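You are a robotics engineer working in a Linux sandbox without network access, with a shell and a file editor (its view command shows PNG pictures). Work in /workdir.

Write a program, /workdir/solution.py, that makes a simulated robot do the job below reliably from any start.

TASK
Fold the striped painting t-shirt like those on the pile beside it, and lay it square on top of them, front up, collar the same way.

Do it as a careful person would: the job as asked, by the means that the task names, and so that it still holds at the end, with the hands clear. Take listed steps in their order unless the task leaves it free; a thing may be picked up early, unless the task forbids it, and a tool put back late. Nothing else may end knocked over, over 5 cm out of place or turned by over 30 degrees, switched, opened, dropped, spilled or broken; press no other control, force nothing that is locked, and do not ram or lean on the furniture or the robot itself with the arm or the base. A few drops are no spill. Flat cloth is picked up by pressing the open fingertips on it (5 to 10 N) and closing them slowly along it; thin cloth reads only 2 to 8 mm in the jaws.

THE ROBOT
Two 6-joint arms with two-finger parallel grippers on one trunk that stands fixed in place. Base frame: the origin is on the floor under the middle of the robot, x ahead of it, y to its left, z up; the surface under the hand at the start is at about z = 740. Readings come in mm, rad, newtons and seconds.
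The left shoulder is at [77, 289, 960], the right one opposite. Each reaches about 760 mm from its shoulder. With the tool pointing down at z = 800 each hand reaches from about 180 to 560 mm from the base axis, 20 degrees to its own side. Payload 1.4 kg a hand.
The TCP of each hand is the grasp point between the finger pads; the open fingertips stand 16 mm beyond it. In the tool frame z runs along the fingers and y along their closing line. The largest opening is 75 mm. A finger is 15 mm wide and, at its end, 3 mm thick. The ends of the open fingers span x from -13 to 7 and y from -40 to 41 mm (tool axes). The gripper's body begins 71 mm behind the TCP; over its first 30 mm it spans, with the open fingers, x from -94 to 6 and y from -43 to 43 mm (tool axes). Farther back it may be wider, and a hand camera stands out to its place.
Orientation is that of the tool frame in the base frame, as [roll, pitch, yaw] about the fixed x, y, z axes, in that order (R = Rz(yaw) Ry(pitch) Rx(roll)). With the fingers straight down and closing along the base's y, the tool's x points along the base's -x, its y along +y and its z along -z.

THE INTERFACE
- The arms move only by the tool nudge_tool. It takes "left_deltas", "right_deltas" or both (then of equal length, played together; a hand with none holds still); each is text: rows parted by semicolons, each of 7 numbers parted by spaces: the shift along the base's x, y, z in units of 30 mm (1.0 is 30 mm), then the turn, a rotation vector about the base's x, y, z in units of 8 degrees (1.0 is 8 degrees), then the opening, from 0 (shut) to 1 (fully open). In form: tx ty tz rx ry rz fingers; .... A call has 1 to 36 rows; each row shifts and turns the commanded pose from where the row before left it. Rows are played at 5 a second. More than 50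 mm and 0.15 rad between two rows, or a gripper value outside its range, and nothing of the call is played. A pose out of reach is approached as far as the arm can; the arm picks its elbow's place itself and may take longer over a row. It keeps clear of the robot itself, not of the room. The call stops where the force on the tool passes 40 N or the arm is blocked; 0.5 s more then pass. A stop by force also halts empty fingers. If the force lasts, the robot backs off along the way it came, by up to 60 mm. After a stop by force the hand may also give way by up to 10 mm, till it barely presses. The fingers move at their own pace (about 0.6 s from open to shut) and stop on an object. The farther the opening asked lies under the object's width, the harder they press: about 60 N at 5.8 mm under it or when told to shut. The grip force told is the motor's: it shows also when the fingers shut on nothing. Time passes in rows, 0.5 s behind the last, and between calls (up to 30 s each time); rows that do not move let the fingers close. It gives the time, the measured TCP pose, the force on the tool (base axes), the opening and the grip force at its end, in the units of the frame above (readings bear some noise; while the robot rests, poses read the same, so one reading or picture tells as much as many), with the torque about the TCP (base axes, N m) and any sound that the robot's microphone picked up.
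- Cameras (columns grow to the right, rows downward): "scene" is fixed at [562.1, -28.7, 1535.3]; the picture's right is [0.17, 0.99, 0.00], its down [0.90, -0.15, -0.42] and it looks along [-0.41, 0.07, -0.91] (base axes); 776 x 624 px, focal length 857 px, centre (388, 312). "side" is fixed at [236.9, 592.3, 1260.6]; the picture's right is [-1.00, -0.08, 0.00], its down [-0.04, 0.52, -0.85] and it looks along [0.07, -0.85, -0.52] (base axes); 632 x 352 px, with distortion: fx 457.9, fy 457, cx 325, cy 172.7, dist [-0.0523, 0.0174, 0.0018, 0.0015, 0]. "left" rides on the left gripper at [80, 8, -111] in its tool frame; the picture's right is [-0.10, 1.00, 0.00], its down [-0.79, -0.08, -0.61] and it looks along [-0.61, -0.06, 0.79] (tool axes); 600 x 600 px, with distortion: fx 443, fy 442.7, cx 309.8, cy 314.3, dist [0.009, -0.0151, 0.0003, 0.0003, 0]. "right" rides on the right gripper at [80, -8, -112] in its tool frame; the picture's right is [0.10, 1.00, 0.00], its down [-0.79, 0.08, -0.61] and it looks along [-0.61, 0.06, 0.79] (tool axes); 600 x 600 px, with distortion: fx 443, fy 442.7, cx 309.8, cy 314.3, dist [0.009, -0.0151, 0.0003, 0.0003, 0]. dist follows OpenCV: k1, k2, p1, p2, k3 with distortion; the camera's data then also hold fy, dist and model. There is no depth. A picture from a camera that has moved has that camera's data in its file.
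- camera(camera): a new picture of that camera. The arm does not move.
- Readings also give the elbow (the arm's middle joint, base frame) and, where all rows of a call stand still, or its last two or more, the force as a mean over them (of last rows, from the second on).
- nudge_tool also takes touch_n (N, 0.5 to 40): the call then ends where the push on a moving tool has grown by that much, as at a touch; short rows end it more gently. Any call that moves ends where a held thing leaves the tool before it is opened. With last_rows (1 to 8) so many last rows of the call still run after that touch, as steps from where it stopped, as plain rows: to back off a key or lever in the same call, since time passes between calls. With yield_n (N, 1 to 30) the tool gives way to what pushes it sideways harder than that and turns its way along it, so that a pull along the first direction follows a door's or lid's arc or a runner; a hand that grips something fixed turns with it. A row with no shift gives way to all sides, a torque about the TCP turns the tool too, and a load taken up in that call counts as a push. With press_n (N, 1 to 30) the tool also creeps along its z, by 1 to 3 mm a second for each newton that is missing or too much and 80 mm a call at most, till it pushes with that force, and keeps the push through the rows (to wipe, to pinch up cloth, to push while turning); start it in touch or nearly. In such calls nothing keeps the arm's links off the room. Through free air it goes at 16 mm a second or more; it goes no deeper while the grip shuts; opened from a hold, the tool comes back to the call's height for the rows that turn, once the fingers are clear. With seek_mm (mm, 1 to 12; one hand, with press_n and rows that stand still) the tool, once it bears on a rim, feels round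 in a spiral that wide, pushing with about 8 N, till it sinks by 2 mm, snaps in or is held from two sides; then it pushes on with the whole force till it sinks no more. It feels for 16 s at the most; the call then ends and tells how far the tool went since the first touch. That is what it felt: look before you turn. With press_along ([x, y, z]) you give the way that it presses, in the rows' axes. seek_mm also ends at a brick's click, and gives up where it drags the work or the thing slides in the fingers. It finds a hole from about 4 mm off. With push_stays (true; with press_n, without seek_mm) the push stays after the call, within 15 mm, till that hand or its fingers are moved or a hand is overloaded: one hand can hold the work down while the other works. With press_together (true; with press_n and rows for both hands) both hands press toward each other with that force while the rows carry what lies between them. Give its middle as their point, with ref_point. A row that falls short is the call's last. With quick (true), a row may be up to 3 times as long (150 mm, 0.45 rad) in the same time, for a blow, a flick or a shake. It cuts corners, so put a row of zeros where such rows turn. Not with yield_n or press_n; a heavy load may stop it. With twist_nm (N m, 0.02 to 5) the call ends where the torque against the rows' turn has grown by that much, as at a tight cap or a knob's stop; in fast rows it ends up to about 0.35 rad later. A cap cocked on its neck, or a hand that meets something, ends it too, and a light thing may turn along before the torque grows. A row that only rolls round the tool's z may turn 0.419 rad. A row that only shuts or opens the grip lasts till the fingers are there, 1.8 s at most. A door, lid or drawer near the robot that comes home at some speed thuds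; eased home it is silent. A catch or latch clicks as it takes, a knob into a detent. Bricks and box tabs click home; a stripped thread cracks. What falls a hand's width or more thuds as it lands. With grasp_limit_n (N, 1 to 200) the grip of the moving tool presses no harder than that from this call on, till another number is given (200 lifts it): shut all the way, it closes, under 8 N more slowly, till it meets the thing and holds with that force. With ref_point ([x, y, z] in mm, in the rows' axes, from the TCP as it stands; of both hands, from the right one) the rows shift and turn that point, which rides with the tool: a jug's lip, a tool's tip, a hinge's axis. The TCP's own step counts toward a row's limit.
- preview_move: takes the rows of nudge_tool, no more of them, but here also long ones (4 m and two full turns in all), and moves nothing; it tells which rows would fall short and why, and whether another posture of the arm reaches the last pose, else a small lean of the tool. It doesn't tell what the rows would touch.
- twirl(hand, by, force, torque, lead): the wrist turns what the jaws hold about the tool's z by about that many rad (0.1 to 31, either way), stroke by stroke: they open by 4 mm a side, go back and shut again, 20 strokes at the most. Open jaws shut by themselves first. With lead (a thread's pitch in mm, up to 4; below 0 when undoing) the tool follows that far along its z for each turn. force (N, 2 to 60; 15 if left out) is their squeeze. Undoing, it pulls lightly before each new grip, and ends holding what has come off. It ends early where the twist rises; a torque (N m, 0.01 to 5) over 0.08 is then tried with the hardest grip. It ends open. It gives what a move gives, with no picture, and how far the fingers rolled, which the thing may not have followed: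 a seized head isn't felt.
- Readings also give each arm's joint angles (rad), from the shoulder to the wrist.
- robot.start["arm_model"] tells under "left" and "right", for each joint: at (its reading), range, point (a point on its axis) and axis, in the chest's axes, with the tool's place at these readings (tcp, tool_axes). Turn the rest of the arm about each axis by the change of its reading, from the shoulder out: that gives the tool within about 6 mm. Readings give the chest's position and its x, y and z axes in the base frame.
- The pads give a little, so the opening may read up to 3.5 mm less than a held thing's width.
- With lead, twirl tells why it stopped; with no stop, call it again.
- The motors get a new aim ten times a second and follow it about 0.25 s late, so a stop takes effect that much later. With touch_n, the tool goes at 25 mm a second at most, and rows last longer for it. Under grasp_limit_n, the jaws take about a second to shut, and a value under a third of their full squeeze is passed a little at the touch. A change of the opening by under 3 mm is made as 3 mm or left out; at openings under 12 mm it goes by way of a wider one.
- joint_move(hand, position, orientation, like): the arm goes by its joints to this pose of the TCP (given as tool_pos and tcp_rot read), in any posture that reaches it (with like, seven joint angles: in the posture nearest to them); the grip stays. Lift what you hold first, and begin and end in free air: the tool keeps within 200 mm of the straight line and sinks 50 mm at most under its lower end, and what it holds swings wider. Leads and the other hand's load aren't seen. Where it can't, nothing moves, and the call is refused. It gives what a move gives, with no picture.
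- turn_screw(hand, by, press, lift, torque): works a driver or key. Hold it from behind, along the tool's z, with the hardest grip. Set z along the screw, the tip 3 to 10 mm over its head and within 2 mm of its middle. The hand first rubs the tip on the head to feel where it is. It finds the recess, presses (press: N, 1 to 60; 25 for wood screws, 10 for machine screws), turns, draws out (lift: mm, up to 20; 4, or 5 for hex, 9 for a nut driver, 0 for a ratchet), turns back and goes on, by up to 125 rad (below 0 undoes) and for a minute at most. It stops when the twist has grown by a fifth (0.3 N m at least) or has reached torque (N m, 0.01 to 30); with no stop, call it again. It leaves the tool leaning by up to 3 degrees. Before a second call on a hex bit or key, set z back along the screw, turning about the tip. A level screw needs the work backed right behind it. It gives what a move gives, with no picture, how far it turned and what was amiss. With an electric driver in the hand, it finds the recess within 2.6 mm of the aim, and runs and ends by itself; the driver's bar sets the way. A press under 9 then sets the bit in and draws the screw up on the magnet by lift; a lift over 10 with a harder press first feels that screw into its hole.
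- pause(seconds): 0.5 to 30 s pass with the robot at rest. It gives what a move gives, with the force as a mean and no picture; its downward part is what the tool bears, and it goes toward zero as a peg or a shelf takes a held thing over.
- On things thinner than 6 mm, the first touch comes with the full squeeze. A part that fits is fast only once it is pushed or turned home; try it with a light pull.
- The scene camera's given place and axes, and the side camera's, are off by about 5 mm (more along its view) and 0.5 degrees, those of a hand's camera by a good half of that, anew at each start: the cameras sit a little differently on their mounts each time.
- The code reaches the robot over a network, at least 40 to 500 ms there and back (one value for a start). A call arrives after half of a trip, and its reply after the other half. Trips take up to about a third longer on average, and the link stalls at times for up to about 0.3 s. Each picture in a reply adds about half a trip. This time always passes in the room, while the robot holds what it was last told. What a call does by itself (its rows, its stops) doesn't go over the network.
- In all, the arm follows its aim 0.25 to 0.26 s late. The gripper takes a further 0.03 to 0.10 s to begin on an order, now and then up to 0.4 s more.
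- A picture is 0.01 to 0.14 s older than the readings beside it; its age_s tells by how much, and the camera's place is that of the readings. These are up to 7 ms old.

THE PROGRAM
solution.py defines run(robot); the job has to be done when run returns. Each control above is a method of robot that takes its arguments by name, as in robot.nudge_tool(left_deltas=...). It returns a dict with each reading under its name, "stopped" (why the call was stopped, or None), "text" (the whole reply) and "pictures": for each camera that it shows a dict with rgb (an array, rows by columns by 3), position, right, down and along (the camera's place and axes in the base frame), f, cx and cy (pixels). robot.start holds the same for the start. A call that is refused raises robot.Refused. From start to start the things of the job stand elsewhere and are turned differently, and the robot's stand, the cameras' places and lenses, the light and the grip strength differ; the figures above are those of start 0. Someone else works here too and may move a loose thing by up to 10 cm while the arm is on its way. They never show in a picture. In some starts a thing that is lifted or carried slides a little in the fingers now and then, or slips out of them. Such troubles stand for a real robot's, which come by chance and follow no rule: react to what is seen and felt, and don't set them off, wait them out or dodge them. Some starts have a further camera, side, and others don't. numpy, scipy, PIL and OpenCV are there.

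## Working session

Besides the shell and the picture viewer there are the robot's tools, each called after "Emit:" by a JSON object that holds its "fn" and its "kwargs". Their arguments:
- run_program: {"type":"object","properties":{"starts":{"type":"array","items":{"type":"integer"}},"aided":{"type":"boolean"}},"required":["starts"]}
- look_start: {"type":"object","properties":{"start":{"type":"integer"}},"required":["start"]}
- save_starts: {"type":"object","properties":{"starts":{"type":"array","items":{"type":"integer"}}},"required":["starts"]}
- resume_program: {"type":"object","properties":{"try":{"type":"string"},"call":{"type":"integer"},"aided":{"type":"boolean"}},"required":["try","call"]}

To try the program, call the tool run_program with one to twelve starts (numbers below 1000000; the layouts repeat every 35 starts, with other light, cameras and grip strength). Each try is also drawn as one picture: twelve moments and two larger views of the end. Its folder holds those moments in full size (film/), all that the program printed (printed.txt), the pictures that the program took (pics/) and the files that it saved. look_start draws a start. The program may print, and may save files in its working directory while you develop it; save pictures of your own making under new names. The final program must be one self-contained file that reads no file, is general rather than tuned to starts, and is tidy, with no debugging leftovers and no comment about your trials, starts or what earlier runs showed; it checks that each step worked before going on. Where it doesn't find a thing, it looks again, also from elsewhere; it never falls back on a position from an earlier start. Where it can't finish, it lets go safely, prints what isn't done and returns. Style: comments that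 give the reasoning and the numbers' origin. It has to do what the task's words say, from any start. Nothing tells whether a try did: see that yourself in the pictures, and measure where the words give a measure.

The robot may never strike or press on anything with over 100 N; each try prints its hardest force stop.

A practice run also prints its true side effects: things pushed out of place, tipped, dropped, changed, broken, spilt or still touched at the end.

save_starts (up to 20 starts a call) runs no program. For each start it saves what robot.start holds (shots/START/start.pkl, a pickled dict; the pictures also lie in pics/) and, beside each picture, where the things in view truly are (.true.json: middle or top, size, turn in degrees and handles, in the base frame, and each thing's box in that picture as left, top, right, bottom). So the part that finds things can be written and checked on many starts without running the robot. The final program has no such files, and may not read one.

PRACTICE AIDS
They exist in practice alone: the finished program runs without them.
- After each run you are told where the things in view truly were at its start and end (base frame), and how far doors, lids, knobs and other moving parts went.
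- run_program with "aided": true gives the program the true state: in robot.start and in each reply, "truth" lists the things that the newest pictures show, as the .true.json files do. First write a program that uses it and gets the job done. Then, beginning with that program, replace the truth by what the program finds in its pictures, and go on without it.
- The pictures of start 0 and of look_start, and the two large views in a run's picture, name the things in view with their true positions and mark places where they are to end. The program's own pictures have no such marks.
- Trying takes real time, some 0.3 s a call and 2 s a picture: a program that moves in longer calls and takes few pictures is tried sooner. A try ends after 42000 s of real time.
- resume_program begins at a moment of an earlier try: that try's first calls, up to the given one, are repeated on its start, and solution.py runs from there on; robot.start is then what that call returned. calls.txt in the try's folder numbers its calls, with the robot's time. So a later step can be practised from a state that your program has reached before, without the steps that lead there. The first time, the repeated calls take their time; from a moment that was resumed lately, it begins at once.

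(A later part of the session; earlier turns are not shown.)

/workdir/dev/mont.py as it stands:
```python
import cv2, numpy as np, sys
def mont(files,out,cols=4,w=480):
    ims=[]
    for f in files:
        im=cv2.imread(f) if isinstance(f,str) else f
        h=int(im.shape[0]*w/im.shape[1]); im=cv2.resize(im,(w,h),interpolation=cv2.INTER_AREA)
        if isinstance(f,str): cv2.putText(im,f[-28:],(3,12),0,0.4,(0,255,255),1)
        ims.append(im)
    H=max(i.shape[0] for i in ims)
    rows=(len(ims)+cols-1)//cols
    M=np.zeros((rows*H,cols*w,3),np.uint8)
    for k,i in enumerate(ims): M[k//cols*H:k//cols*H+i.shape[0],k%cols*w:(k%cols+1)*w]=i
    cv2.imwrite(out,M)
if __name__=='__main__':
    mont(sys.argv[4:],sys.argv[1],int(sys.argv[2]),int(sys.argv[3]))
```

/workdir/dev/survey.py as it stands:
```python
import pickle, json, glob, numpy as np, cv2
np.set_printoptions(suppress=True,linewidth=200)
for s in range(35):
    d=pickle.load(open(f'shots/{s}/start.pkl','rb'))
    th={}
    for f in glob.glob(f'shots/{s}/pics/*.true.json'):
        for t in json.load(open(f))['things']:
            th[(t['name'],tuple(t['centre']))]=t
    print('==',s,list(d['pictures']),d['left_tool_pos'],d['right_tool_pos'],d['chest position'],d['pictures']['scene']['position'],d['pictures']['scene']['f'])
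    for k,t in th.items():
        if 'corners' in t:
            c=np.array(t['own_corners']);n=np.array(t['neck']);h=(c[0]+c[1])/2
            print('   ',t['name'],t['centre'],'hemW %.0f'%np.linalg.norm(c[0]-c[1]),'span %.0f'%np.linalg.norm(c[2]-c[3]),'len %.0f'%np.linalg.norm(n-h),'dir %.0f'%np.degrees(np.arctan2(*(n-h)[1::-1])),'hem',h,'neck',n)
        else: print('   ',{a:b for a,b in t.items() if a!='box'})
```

View /workdir/dev/m1.png

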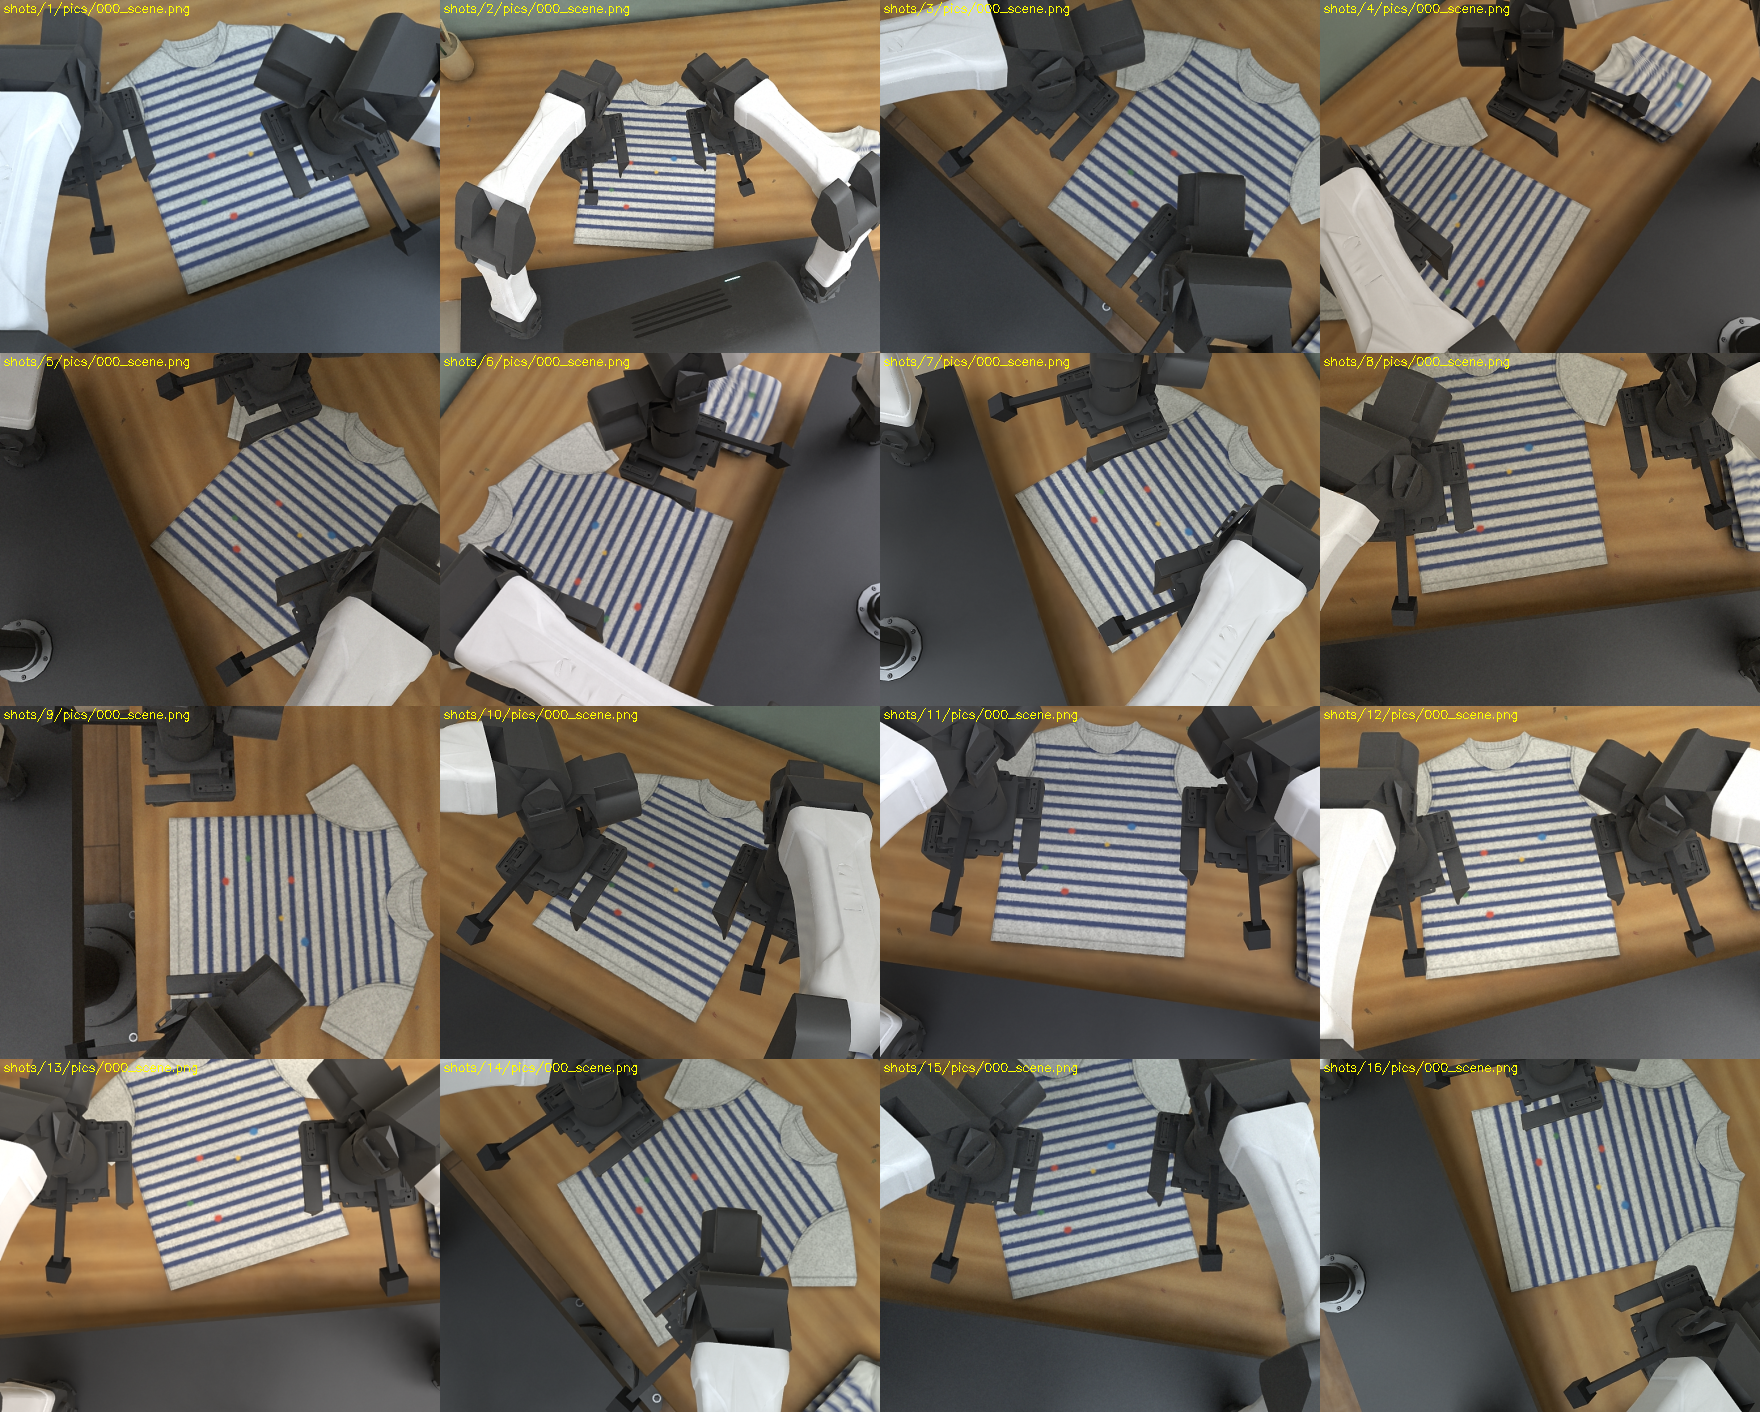

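View /workdir/dev/m2.png

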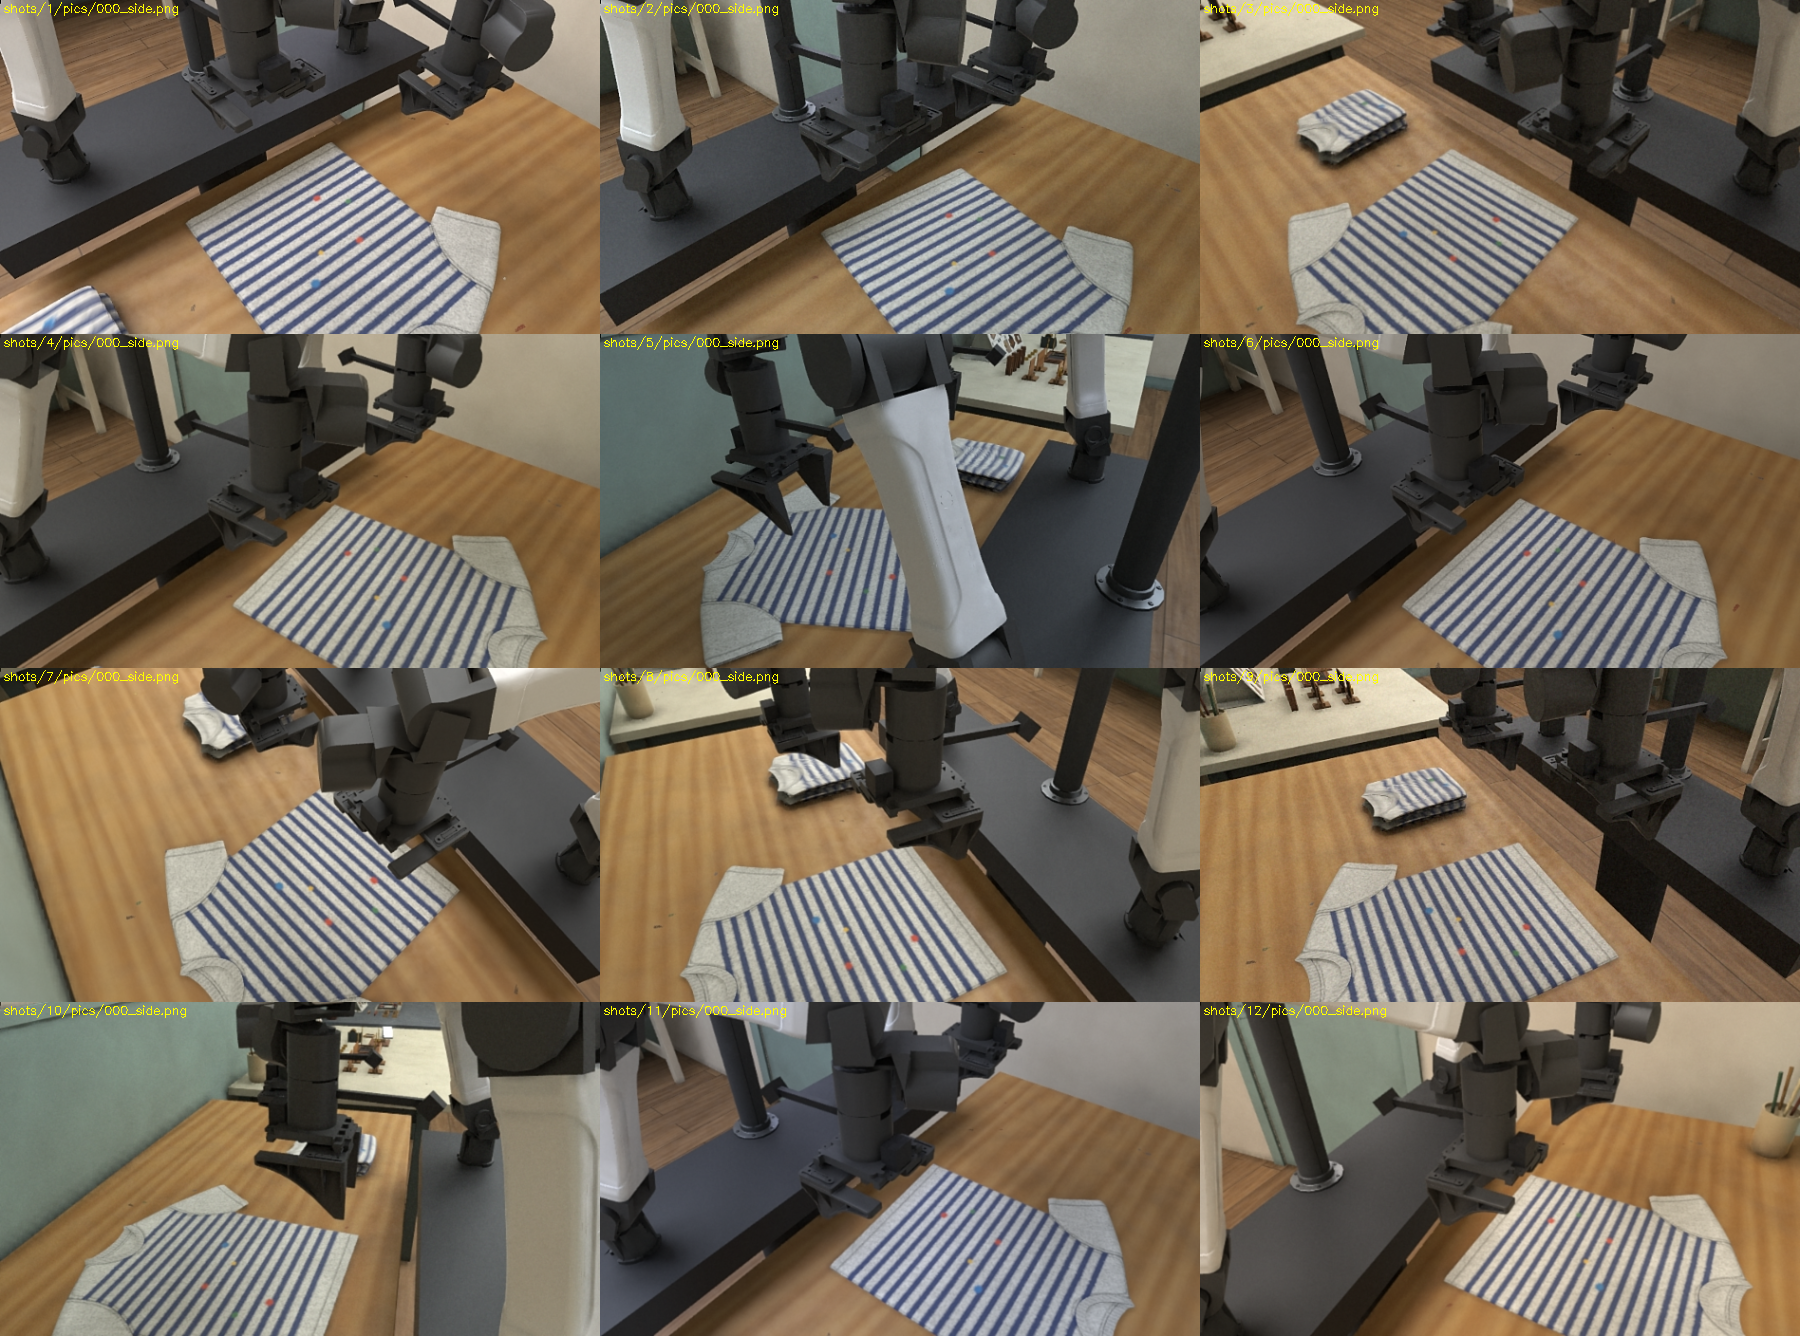

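```bash
cd /workdir
cat > solution.py <<'E'
import numpy as np, time, os, pickle
from scipy.spatial.transform import Rotation as Rot
np.set_printoptions(suppress=True, precision=1, linewidth=200)
DOWN=np.diag([-1.,1,-1])
def pose(r,h): return np.array(r[h+'_tool_pos'],float), Rot.from_euler('xyz',r[h+'_tcp_rot']).as_matrix()
def ori(yaw=0,pitch=0): return Rot.from_euler('z',yaw,degrees=True).as_matrix()@Rot.from_euler('y',-pitch,degrees=True).as_matrix()@DOWN
def run(robot):
    r=robot.start
    print(os.getcwd(), os.listdir('.'), [a for a in dir(robot)])
    cmd={h:pose(r,h) for h in ('left','right')}
    def go(t,**kw):
        n=1
        for h,(p,R,g) in t.items():
            n=max(n,np.linalg.norm(np.array(p)-cmd[h][0])/40,Rot.from_matrix(R@cmd[h][1].T).magnitude()/0.12)
        n=int(np.ceil(n)); a={}
        for h,(p,R,g) in t.items():
            d=(np.array(p)-cmd[h][0])/30/n; w=np.degrees(Rot.from_matrix(R@cmd[h][1].T).as_rotvec())/8/n
            a[h+'_deltas']=';'.join([' '.join('%.4f'%x for x in [*d,*w,g])]*n); cmd[h]=(np.array(p,float),R)
        t0=time.time(); r=robot.nudge_tool(**a,**kw)
        print('real',time.time()-t0, list(r['pictures']))
        for h in t:
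            p,R=pose(r,h); print(h,'cmd',cmd[h][0],'err',p-cmd[h][0],np.degrees(Rot.from_matrix(R@cmd[h][1].T).as_rotvec()),r[h+'_contact_force'],r['stopped'])
        return r
    r=go({'left':([300,400,1050],ori(0,0),1),'right':([300,-400,1050],ori(0,0),1)})
    print(r['text'])
    for c in ('scene','side','left','right'):
        t0=time.time(); q=robot.camera(camera=c); print(time.time()-t0,q['text'],list(q))
    r=go({'left':([300,100,1000],ori(0,-20),1),'right':([300,-420,950],ori(0,-25),1)})
    for c in ('left','right'): robot.camera(camera=c)
    r=go({'left':([500,70,900],ori(0,0),1),'right':([330,-420,880],ori(0,0),1)})
    for c in ('left','right'): robot.camera(camera=c)
E
```

```text
(no output)
```

Emit:
{"fn": "run_program", "kwargs": {"starts": [0], "aided": true}}

```text
start 0: the program ran to its end; ended at 8 s after 11 calls; force stops 0; side effects: none; picture: runs/003_start0/film.png
truly, at the start (base frame, mm): striped t-shirt middle [445.0, 49.0, 742.0], its own corners (two of the hem, then the upper outer ends) [[195.0, 185.0, 742.0], [236.0, -145.0, 742.0], [590.0, -187.0, 743.0], [528.0, 313.0, 743.0]], the middle of its top edge [646.0, 74.0, 742.0], 100% lying open; folded striped t-shirt middle [330.0, -425.0, 771.0], turned -89.0 degrees; folded striped t-shirt middle [340.0, -421.0, 750.0], turned -91.0 degrees
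truly, at the end (base frame, mm): striped t-shirt middle [445.0, 49.0, 742.0], its own corners (two of the hem, then the upper outer ends) [[195.0, 185.0, 742.0], [236.0, -145.0, 742.0], [590.0, -187.0, 743.0], [528.0, 313.0, 743.0]], the middle of its top edge [646.0, 74.0, 742.0], 100% lying open; folded striped t-shirt middle [330.0, -425.0, 771.0], turned -89.0 degrees; folded striped t-shirt middle [340.0, -421.0, 750.0], turned -91.0 degrees
/workdir/runs/003_start0 ['.link', 'solution.py', 'printed.txt', 'pics'] ['Refused', '__class__', '__delattr__', '__dict__', '__dir__', '__doc__', '__eq__', '__firstlineno__', '__format__', '__ge__', '__getattr__', '__getattribute__', '__getstate__', '__gt__', '__hash__', '__init__', '__init_subclass__', '__le__', '__lt__', '__module__', '__ne__', '__new__', '__reduce__', '__reduce_ex__', '__repr__', '__setattr__', '__sizeof__', '__static_attributes__', '__str__', '__subclasshook__', '__weakref__', '_answer', '_n', 'start']
real 4.871435642242432 []
left cmd [ 300.  400. 1050.] err [  1.8 -64.1 -24.4] [ 0.2 -0.  -0. ] [-1.5, -1.1, -2.5] None
right cmd [ 300. -400. 1050.] err [-10.5  96.4 -15.7] [-0.5 -0.2  0.1] [-0.9, 0.5, -2.5] None
time_s: 2.0
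left_tool_pos: [301.8, 335.9, 1025.6]
left_tcp_rot: [3.138, 0.0, 3.141]
left_contact_force: [-1.5, -1.1, -2.5]
left_torque: [0.05, -0.03, 0.04]
left_width: 75.2
left_grasp_force: 0.1
left_joint angles: [-0.122, 0.073, 0.0, 1.567, 1.501, 1.574, -0.122]
left_elbow: [99.0, 305.0, 1222.9]
right_tool_pos: [289.5, -303.6, 1034.3]
right_tcp_rot: [-3.133, 0.004, -3.14]
right_contact_force: [-0.9, 0.5, -2.5]
right_torque: [-0.07, -0.08, -0.07]
right_width: 75.2
right_grasp_force: 0.2
right_joint angles: [-0.009, 0.021, 0.0, 1.587, 1.529, 1.58, -0.009]
right_elbow: [86.2, -299.9, 1224.2]
right hand out of reach, approached as far as the arm can: row 7 (row 7: joint 4 at its end (1 is at the shoulder); short by 25.0 mm and 0.0 rad)
left joints allow a turn about the tool's z of: [1.92, -2.269]
right joints allow a turn about the tool's z of: [1.571, -1.571]
chest position: [0.1, -0.0, 960.1]
chest axes: [[1.0, 0.0, 0.0], [0.0, 1.0, 0.0], [0.0, 0.0, 1.0]]
1.7343673706054688 taken ['stopped', 'text', 'taken', 'truth', 'pictures']
1.775613784790039 taken ['stopped', 'text', 'taken', 'truth', 'pictures']
2.0017805099487305 taken ['stopped', 'text', 'taken', 'truth', 'pictures']
1.9328758716583252 taken ['stopped', 'text', 'taken', 'truth', 'pictures']
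real 3.7863101959228516 []
left cmd [ 300.  100. 1000.] err [  2.7 114.7   2.4] [  0.  -12.3  -0.2] [-4.6, 1.6, -2.3] None
right cmd [ 300. -420.  950.] err [-10.4 107.5  36.2] [  0.  -13.2  -0. ] [-3.4, 1.6, -1.5] None
real 4.401492357254028 []
left cmd [500.  70. 900.] err [ -3.3 110.1   6.9] [ -0.2 -11.7  -0.1] [-11.5, 2.5, -2.5] None
right cmd [ 330. -420.  880.] err [-11.  105.9  33.3] [ -0.3 -12.7  -0.1] [5.0, -0.2, 1.5] None
```

```bash
cd /workdir; ls runs/003_start0 runs/003_start0/*/; cat runs/003_start0/calls.txt; python3 dev/mont.py dev/m1.png 4 500 runs/003_start0/pics/*.png
```

```text
runs/003_start0:
calls.txt
film
film.png
pics
printed.txt
solution.py

runs/003_start0/film/:
00_0s.png
01_0s.png
02_2s.png
03_2s.png
04_2s.png
05_2s.png
06_7s.png
07_7s.png
08_7s.png
09_7s.png
10_8s.png
11_8s.png

runs/003_start0/pics/:
000_left.json
000_left.png
000_right.json
000_right.png
000_scene.json
000_scene.png
000_side.json
000_side.png
002_scene.json
002_scene.png
003_side.json
003_side.png
004_left.json
004_left.png
005_right.json
005_right.png
007_left.json
007_left.png
008_right.json
008_right.png
011_left.json
011_left.png
012_right.json
012_right.png
1 2.0 s nudge_tool
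2 2.2 s camera
3 2.5 s camera
4 2.8 s camera
5 3.1 s camera
6 4.8 s nudge_tool
7 5.0 s camera
8 5.3 s camera
9 7.3 s nudge_tool
10 7.5 s camera
11 7.9 s camera
```

View /workdir/dev/m1.png

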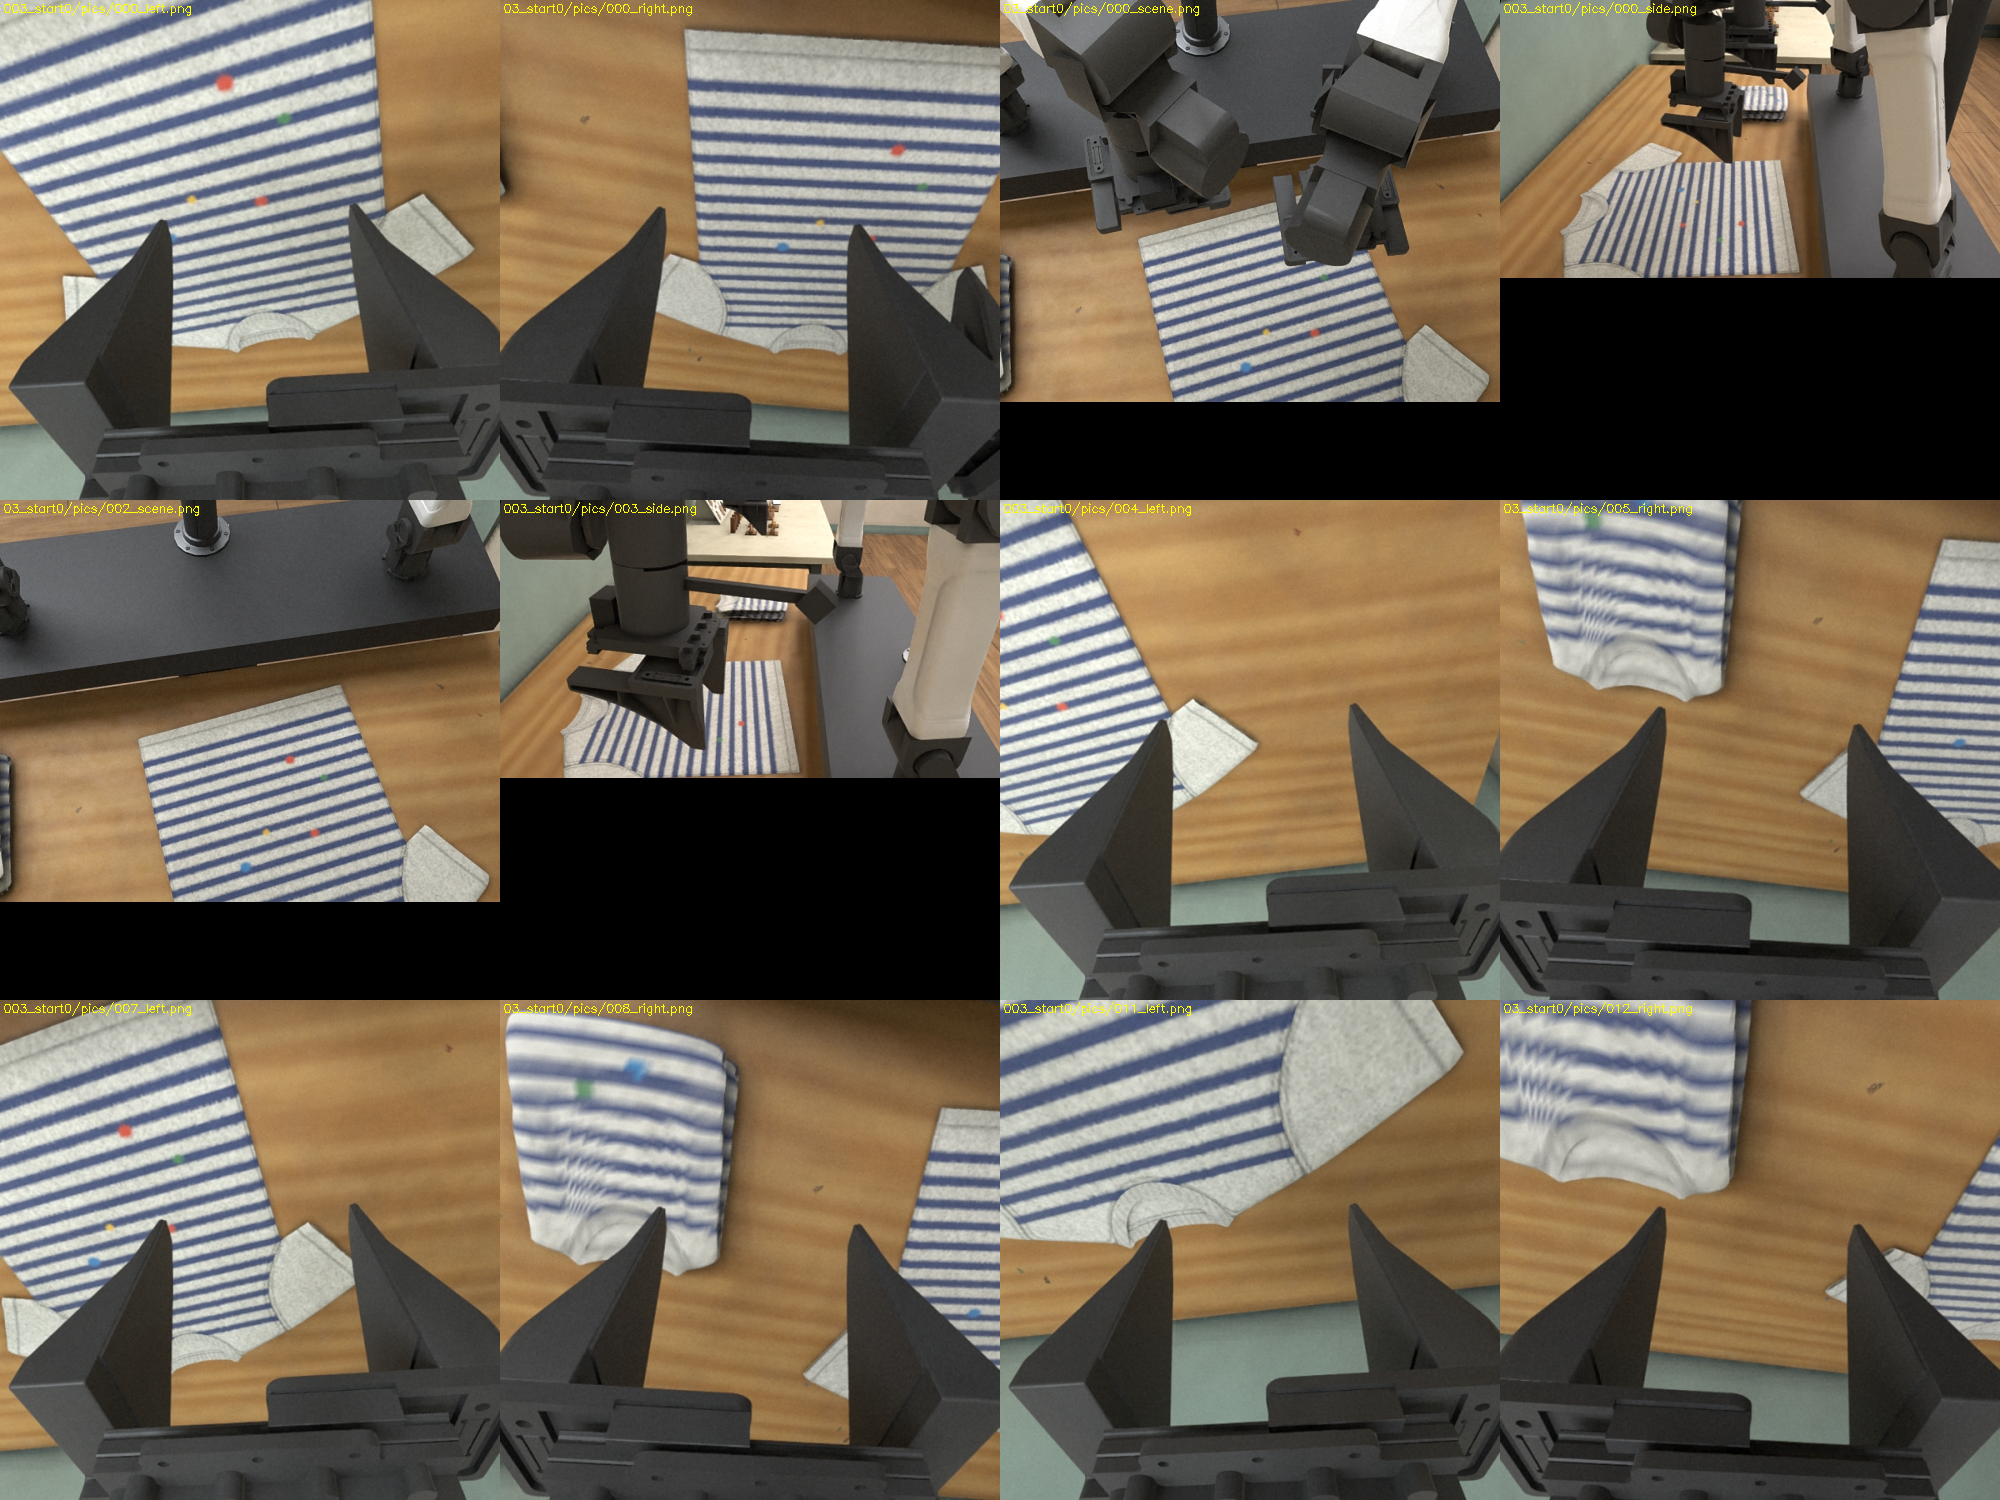

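```bash
cd /workdir; cat > dev/kin.py <<'E'
import numpy as np
from scipy.spatial.transform import Rotation as Rot
DOWN=np.diag([-1.,1,-1])
def rot(axis,deg):
    a=np.asarray(axis,float); return Rot.from_rotvec(a/np.linalg.norm(a)*np.radians(deg)).as_matrix()
def ori(yaw=0,pitch=0,roll=0):
    """pitch>0: fingers point ahead (+x before the yaw). roll>0: fingers point to +y."""
    return rot([0,0,1],yaw)@rot([1,0,0],roll)@rot([0,1,0],-pitch)@DOWN
class Arm:
    def __init__(s,m,chest):
        k=[i for i,r in enumerate(m['range']) if r[1]>r[0]]
        s.k=k; s.q0=np.array(m['at'])[k]; s.lim=np.array(m['range'])[k]
        s.pt=np.array(m['point'])[k]+chest; s.ax=np.array(m['axis'])[k]; s.ax/=np.linalg.norm(s.ax,axis=1)[:,None]
        s.p0=np.array(m['tcp'])+chest; s.R0=Rot.from_matrix(np.array(m['tool_axes']).T).as_matrix()
        s.K=[np.cross(np.eye(3),a) for a in s.ax]
    def fk(s,q):
        R=np.eye(3); t=np.zeros(3); P=[];A=[]
        for d,p,a,K in zip(q-s.q0,s.pt,s.ax,s.K):
            P.append(R@p+t);A.append(R@a)
            Q=np.eye(3)+np.sin(d)*K+(1-np.cos(d))*K@K
            t=t+R@(p-Q@p); R=R@Q
        return R@s.p0+t,R@s.R0,np.array(P),np.array(A)
    def ik(s,p,R,q=None,it=30):
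        q=(s.q0 if q is None else q).copy()
        for _ in range(it):
            p1,R1,P,A=s.fk(q)
            e=np.r_[p-p1,200*Rot.from_matrix(R@R1.T).as_rotvec()]
            if np.linalg.norm(e)<0.3: break
            J=np.vstack([np.cross(A,p1-P).T,200*A.T])
            dq=J.T@np.linalg.solve(J@J.T+25*np.eye(6),e)
            q=np.clip(q+dq/max(1,np.abs(dq).max()/0.5),s.lim[:,0],s.lim[:,1])
        return q,np.linalg.norm(e)
E
cat > dev/reach.py <<'E'
import pickle; from kin import *
d=pickle.load(open('../shots/0/start.pkl','rb'))
A={h:Arm(d['arm_model'][h],np.array([0,0,960.])) for h in ('left','right')}
a=A['right']
print(a.fk(np.array([-0.009, 0.021, 1.587, 1.529, 1.58, -0.009]))[:2], Rot.from_euler('xyz',[-3.133, 0.004, -3.14]).as_matrix())
print('radial: feasible pitch range')
for z in (756,850,950,1050,1150,1250):
    s=''
    for r in range(100,800,50):
        ok=[p for p in range(-60,120,5) if a.ik(np.array([60+r,-300,z]),ori(0,p))[1]<1]
        s+=' %d:%s'%(r,'%d..%d'%(ok[0],ok[-1]) if ok else '-')
    print(z,s)
E
cd dev; time python3 reach.py
```

```text
(array([ 289.65415278, -303.95184552, 1034.29980382]), array([[-9.99989913e-01, -7.36845175e-05,  4.49103098e-03],
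       [-1.15036143e-04,  9.99957598e-01, -9.20803929e-03],
       [-4.49016207e-03, -9.20846303e-03, -9.99947520e-01]])) [[-0.99999073 -0.00155822  0.00401352]
 [-0.00159264  0.99996187 -0.00858617]
 [-0.00399999 -0.00859248 -0.99995508]]
radial: feasible pitch range
756  100:-60..10 150:-60..20 200:-60..30 250:-50..45 300:-40..55 350:-30..60 400:-20..65 450:-10..70 500:5..75 550:15..85 600:30..90 650:40..100 700:55..110 750:80..90
850  100:-60..35 150:-60..45 200:-50..45 250:-40..55 300:-30..65 350:-20..75 400:-15..75 450:-5..80 500:10..85 550:20..90 600:30..95 650:45..105 700:55..115 750:75..110
950  100:-35..50 150:-30..55 200:-25..70 250:-20..75 300:-15..80 350:-5..90 400:0..90 450:10..95 500:15..95 550:30..100 600:40..105 650:50..110 700:60..115 750:80..115
1050  100:20..60 150:10..75 200:5..85 250:5..100 300:10..100 350:10..105 400:15..105 450:20..105 500:30..110 550:40..110 600:50..115 650:60..115 700:70..115 750:90..115
1150  100:50..75 150:40..85 200:35..105 250:30..115 300:30..115 350:30..115 400:35..115 450:40..115 500:50..115 550:55..115 600:65..115 650:75..115 700:85..115 750:105..115
1250  100:85..85 150:60..100 200:55..115 250:50..115 300:50..115 350:50..115 400:55..115 450:60..115 500:65..115 550:75..115 600:80..115 650:90..115 700:105..115 750:-
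real	0m9.509s
user	0m9.617s
sys	0m0.048s
```

```bash
cd /workdir; cat > dev/base.py <<'E'
import time, os, pickle, json
np.set_printoptions(suppress=True, precision=1, linewidth=200)
H=('left','right')
def pose(r,h): return np.array(r[h+'_tool_pos'],float), Rot.from_euler('xyz',r[h+'_tcp_rot']).as_matrix()
class Bot:
    def __init__(s,robot):
        s.robot=robot; s.r=robot.start
        d=robot.start if 'arm_model' in robot.start else pickle.load(open('/workdir/shots/0/start.pkl','rb'))
        s.arm={h:Arm(d['arm_model'][h],np.array([0,0,960.])) for h in H}
        if h_missing(s.r): s.r=robot.pause(seconds=0.5)
        s.cmd={h:pose(s.r,h) for h in H}; s.g={h:min(1,s.r[h+'_width']/75) if s.r[h+'_width']>9 else 0 for h in H}
    def play(s,paths,tag='',**kw):
        """paths: hand -> list of (p,R,g), one a row"""
        n=len(next(iter(paths.values())))
        for i in range(0,n,36):
            a={}
            for h,P in paths.items():
                rows=[];p0,R0=s.cmd[h]
                q=np.array(s.r[h+'_joint angles'])[s.arm[h].k]
                for p,R,g in P[i:i+36]:
                    q,e=s.arm[h].ik(p,R,q)
                    if e>2: print('   !! IK',h,p,e,q)
                    rows.append(' '.join('%.4f'%x for x in [*((p-p0)/30),*(np.degrees(Rot.from_matrix(R@R0.T).as_rotvec())/8),g])); p0,R0=p,R
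                a[h+'_deltas']=';'.join(rows); s.cmd[h]=(p0,R0); s.g[h]=g
            t0=time.time(); s.r=r=s.robot.nudge_tool(**a,**kw)
            print('[%s] t=%.1f real %.0f'%(tag,r['time_s'],time.time()-t0),r['stopped'] or '', [l for l in r['text'].split('\n') if not l.startswith(('time_s','left_','right_','chest','left joints','right joints'))] or '')
            for h in paths:
                p,R=pose(r,h); print('    ',h[0],p,'err',p-s.cmd[h][0],np.degrees(Rot.from_matrix(R@s.cmd[h][1].T).as_rotvec()),'F',r[h+'_contact_force'],'w',r[h+'_width'])
        return r
    def seg(s,a,b,n):
        w=Rot.from_matrix(b[1]@a[1].T).as_rotvec()
        return [(a[0]+(b[0]-a[0])*k/n,Rot.from_rotvec(w*k/n).as_matrix()@a[1],a[2]+(b[2]-a[2])*k/n) for k in range(1,n+1)]
    def go(s,*T,v=40,n=1,tag='',**kw):
        cur={h:(*s.cmd[h],s.g[h]) for h in T[0]}; P={h:[] for h in cur}
        for t in T:
            m=n; t={h:(np.array(cur[h][0] if p is None else p,float),cur[h][1] if R is None else R,cur[h][2] if g is None else g) for h,(p,R,g) in t.items()}
            for h,(p,R,g) in t.items():
                m=max(m,np.linalg.norm(p-cur[h][0])/v,Rot.from_matrix(R@cur[h][1].T).magnitude()/0.12)
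            for h in t: P[h]+=s.seg(cur[h],t[h],int(np.ceil(m))); cur[h]=t[h]
        return s.play(P,tag=tag,**kw)
    def sync(s,hs=H):
        for h in hs: s.cmd[h]=pose(s.r,h)
    def pics(s,*cs):
        for c in cs: q=s.robot.camera(camera=c)
        for t in q.get('truth',[]):
            if 'corners' in t: print('   truth',{k:v for k,v in t.items() if k not in('box','name')})
        return q
def h_missing(r): return 'left_tool_pos' not in r
E
cat > dev/build.sh <<'E'
cd /workdir; cat dev/kin.py dev/base.py dev/$1 > solution.py
E
cat > dev/e1.py <<'E'
def run(robot):
    b=Bot(robot)
    t=[t for t in robot.start['truth'] if 'corners' in t][0]
    c=np.array(t['own_corners']);hem=(c[0]+c[1])/2;u=np.array(t['neck'])-hem;u[2]=0;u/=np.linalg.norm(u);v=np.cross([0,0,1],u)
    yaw=np.degrees(np.arctan2(u[1],u[0]))
    def S(a,l,z): p=hem+a*u+l*v; p[2]=z; return p
    G=0.55
    RL=ori(yaw,35);RR=ori(yaw,0)
    aL,aR=390,40
    def at(l,z,g=None): return {'left':(S(aL,l,z)-16*RL[:,2],RL,g),'right':(S(aR,l,z)-16*RR[:,2],RR,g)}
    b.go({'left':(S(aL,94,860)-16*RL[:,2],RL,G)})
    b.go(at(94,860,G),at(94,765,G),tag='over')
    b.pics('left','right')
    b.go({h:(None,None,G) for h in H},n=8,press_n=7,press_along=[0,0,-1],tag='press')
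    b.pics('side')
    b.go({h:(None,None,0) for h in H},n=8,press_n=7,press_along=[0,0,-1],tag='pinch')
    b.pics('left','right','side')
    b.sync()
    b.go(at(94,800),v=20,tag='lift')
    b.pics('side')
    b.go(at(60,920),v=20,tag='lift')
    b.pics('left','right','side','scene')
    b.go(at(130,830),at(200,760),v=20,tag='lay')
    b.pics('side','scene')
    b.go(at(200,760,0.5),at(215,850,0.5),n=4,tag='rel')
    b.pics('left','right','side','scene')
E
bash dev/build.sh e1.py
```

```text
(no output)
```

Emit:
{"fn": "run_program", "kwargs": {"starts": [0], "aided": true}}

```text
start 0: the program ran to its end; ended at 22 s after 25 calls; force stops 0; side effects: none; picture: runs/004_start0/film.png
truly, at the start (base frame, mm): striped t-shirt middle [445.0, 49.0, 742.0], its own corners (two of the hem, then the upper outer ends) [[195.0, 185.0, 742.0], [236.0, -145.0, 742.0], [590.0, -187.0, 743.0], [528.0, 313.0, 743.0]], the middle of its top edge [646.0, 74.0, 742.0], 100% lying open; folded striped t-shirt middle [330.0, -425.0, 771.0], turned -89.0 degrees; folded striped t-shirt middle [340.0, -421.0, 750.0], turned -91.0 degrees
truly, at the end (base frame, mm): striped t-shirt middle [445.0, 49.0, 742.0], its own corners (two of the hem, then the upper outer ends) [[195.0, 185.0, 742.0], [236.0, -145.0, 742.0], [590.0, -187.0, 743.0], [528.0, 313.0, 743.0]], the middle of its top edge [646.0, 74.0, 742.0], 100% lying open
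.0]], 'top_z': 748.0, 'own_corners': [[195.0, 185.0, 742.0], [236.0, -145.0, 742.0], [590.0, -187.0, 743.0], [528.0, 313.0, 743.0]], 'lies_open': 1.0, 'neck': [646.0, 74.0, 742.0]}
   !! IK right [235.5 181.7 818. ] 20.347249422759987 [1.1 1.3 0.4 1.4 1.6 1. ]
   !! IK right [233.8 195.6 804. ] 13.375066566373036 [1.2 1.3 0.5 1.3 1.6 1. ]
   !! IK right [232.  209.5 790. ] 23.08164332797728 [1.2 1.3 0.5 1.3 1.6 1.1]
   !! IK right [230.3 223.4 776. ] 38.05080676968383 [1.2 1.3 0.5 1.3 1.6 1.1]
[lay] t=18.0 real 5  ["right hand out of reach, approached as far as the arm can: row 8 (row 8: the arm can't take that pose from this posture; short by 19.0 mm and 0.0 rad)"]
     l [572.3 234.9 780. ] err [  3.8 -30.9   6.9] [0.2 0.1 0. ] F [0.9, -0.9, 3.4] w 0.0
     r [236.6 179.  785.9] err [  6.3 -44.4   9.9] [ 0.1 -0.1  0.2] F [-0.8, -3.0, 0.3] w 0.0
   truth {'centre': [445.0, 49.0, 742.0], 'corners': [[195.0, 185.0, 742.0], [236.0, -145.0, 742.0], [590.0, -187.0, 743.0], [528.0, 313.0, 743.0]], 'top_z': 748.0, 'own_corners': [[195.0, 185.0, 742.0], [236.0, -145.0, 742.0], [590.0, -187.0, 743.0], [528.0, 313.0, 743.0]], 'lies_open': 1.0, 'neck': [646.0, 74.0, 742.0]}
   !! IK right [230.3 223.4 776. ] 38.050811385880635 [1.2 1.3 0.5 1.3 1.6 1.1]
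   !! IK right [230.3 223.4 776. ] 38.05080712414684 [1.2 1.3 0.5 1.3 1.6 1.1]
   !! IK right [230.3 223.4 776. ] 38.050807124147006 [1.2 1.3 0.5 1.3 1.6 1.1]
   !! IK right [230.3 223.4 776. ] 38.050807124147966 [1.2 1.3 0.5 1.3 1.6 1.1]
   !! IK right [229.8 227.1 798.5] 36.891075864763096 [1.2 1.3 0.5 1.3 1.6 1.1]
   !! IK right [229.4 230.9 821. ] 37.41987114237782 [1.2 1.2 0.5 1.3 1.6 1.1]
   !! IK right [228.9 234.6 843.5] 40.52873178969404 [1.2 1.2 0.5 1.3 1.6 1.1]
   !! IK right [228.4 238.3 866. ] 45.53528239460116 [1.2 1.2 0.5 1.3 1.6 1.1]
[rel] t=20.6 real 5  ['right hand out of reach, approached as far as the arm can: row 5 (row 5: joint 4 at its end (1 is at the shoulder); short by 17.0 mm and 0.0 rad)']
     l [567.7 237.5 794.2] err [  1.1 -43.2 -68.9] [0.4 0.8 0.1] F [3.1, -0.6, -3.1] w 38.0
     r [235.4 177.8 786. ] err [  7.  -60.5 -80. ] [-0.2  0.2  0. ] F [0.6, -0.6, 0.0] w 38.0
   truth {'centre': [445.0, 49.0, 742.0], 'corners': [[195.0, 185.0, 742.0], [236.0, -145.0, 742.0], [590.0, -187.0, 743.0], [528.0, 313.0, 743.0]], 'top_z': 748.0, 'own_corners': [[195.0, 185.0, 742.0], [236.0, -145.0, 742.0], [590.0, -187.0, 743.0], [528.0, 313.0, 743.0]], 'lies_open': 1.0, 'neck': [646.0, 74.0, 742.0]}
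```

```bash
cd /workdir; grep -v -e truth -e '!!' runs/004_start0/printed.txt | head -24; ls runs/004_start0/pics/*.png | xargs -n1 basename | tr '\n' ' '; python3 dev/mont.py dev/m1.png 3 600 $(ls runs/004_start0/pics/*.png | sed -n 5,10p)
```

```text
[] t=2.3 real 5  
     l [583.6 158.4 876.1] err [ 1.9 -2.3  3. ] [ 0.   0.5 -0.2] F [-11.2, 3.5, -1.7] w 40.8
[over] t=4.2 real 5  ['right hand out of reach, approached as far as the arm can: row 6 (row 6: the arm would meet the other arm; short by 8.0 mm and 0.0 rad)']
     l [584.6 160.2 876.5] err [ 2.9 -0.5 98.4] [ 0.   0.4 -0. ] F [-1.1, 0.7, 0.8] w 40.8
     r [245.8 108.2 884.1] err [  2.3 -10.  103.1] [ 0.2 -0.1 -0.6] F [-5.7, -10.6, -2.0] w 41.2
[press] t=7.1 real 5  
     l [588.6 159.2 855. ] err [ 6.9 -1.5 76.9] [-0.1 -0.3 -0.1] F [0.3, 0.5, 0.7] w 40.8
     r [244.4 110.  860.3] err [ 0.9 -8.2 79.3] [ 0.3 -0.1 -0.4] F [1.1, -0.1, 0.1] w 41.2
[pinch] t=10.6 real 8  
     l [588.1 160.4 817.9] err [ 6.4 -0.3 39.8] [-0.1 -0.4  0. ] F [3.8, -1.6, 0.4] w 0.0
     r [244.3 111.3 823.7] err [ 0.8 -6.9 42.7] [ 0.2 -0.1 -0.4] F [0.8, 0.1, 0.9] w 0.0
[lift] t=12.6 real 3  
     l [580.4 162.5 807.3] err [-1.3  1.8 -5.8] [ 0.2  0.5 -0.1] F [1.5, -0.6, -0.9] w 0.0
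     r [243.5 115.9 813.1] err [ 0.  -2.3 -2.9] [-0.1  0.1 -0.1] F [3.4, 6.9, 0.4] w 0.0
[lift] t=14.6 real 4  ['right hand out of reach, approached as far as the arm can: row 5 (row 5: the arm would meet the other arm; short by 10.0 mm and 0.0 rad)']
     l [582.1 139.6 888.4] err [ -3.8  12.7 -44.7] [ 0.2  1.1 -0.3] F [2.6, 0.3, -2.8] w 0.0
     r [243.8  96.6 882.5] err [ -3.9  12.1 -53.5] [-0.7  0.3  0. ] F [-0.3, 0.3, -1.3] w 0.0
[lay] t=18.0 real 5  ["right hand out of reach, approached as far as the arm can: row 8 (row 8: the arm can't take that pose from this posture; short by 19.0 mm and 0.0 rad)"]
     l [572.3 234.9 780. ] err [  3.8 -30.9   6.9] [0.2 0.1 0. ] F [0.9, -0.9, 3.4] w 0.0
     r [236.6 179.  785.9] err [  6.3 -44.4   9.9] [ 0.1 -0.1  0.2] F [-0.8, -3.0, 0.3] w 0.0
[rel] t=20.6 real 5  ['right hand out of reach, approached as far as the arm can: row 5 (row 5: joint 4 at its end (1 is at the shoulder); short by 17.0 mm and 0.0 rad)']
     l [567.7 237.5 794.2] err [  1.1 -43.2 -68.9] [0.4 0.8 0.1] F [3.1, -0.6, -3.1] w 38.0
     r [235.4 177.8 786. ] err [  7.  -60.5 -80. ] [-0.2  0.2  0. ] F [0.6, -0.6, 0.0] w 38.0
000_left.png 000_right.png 000_scene.png 000_side.png 003_left.png 004_right.png 007_side.png 009_left.png 010_right.png 011_side.png 014_side.png 016_left.png 017_right.png 018_side.png 019_scene.png 021_side.png 022_scene.png 024_left.png 025_right.png 026_side.png 027_scene.png 
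```

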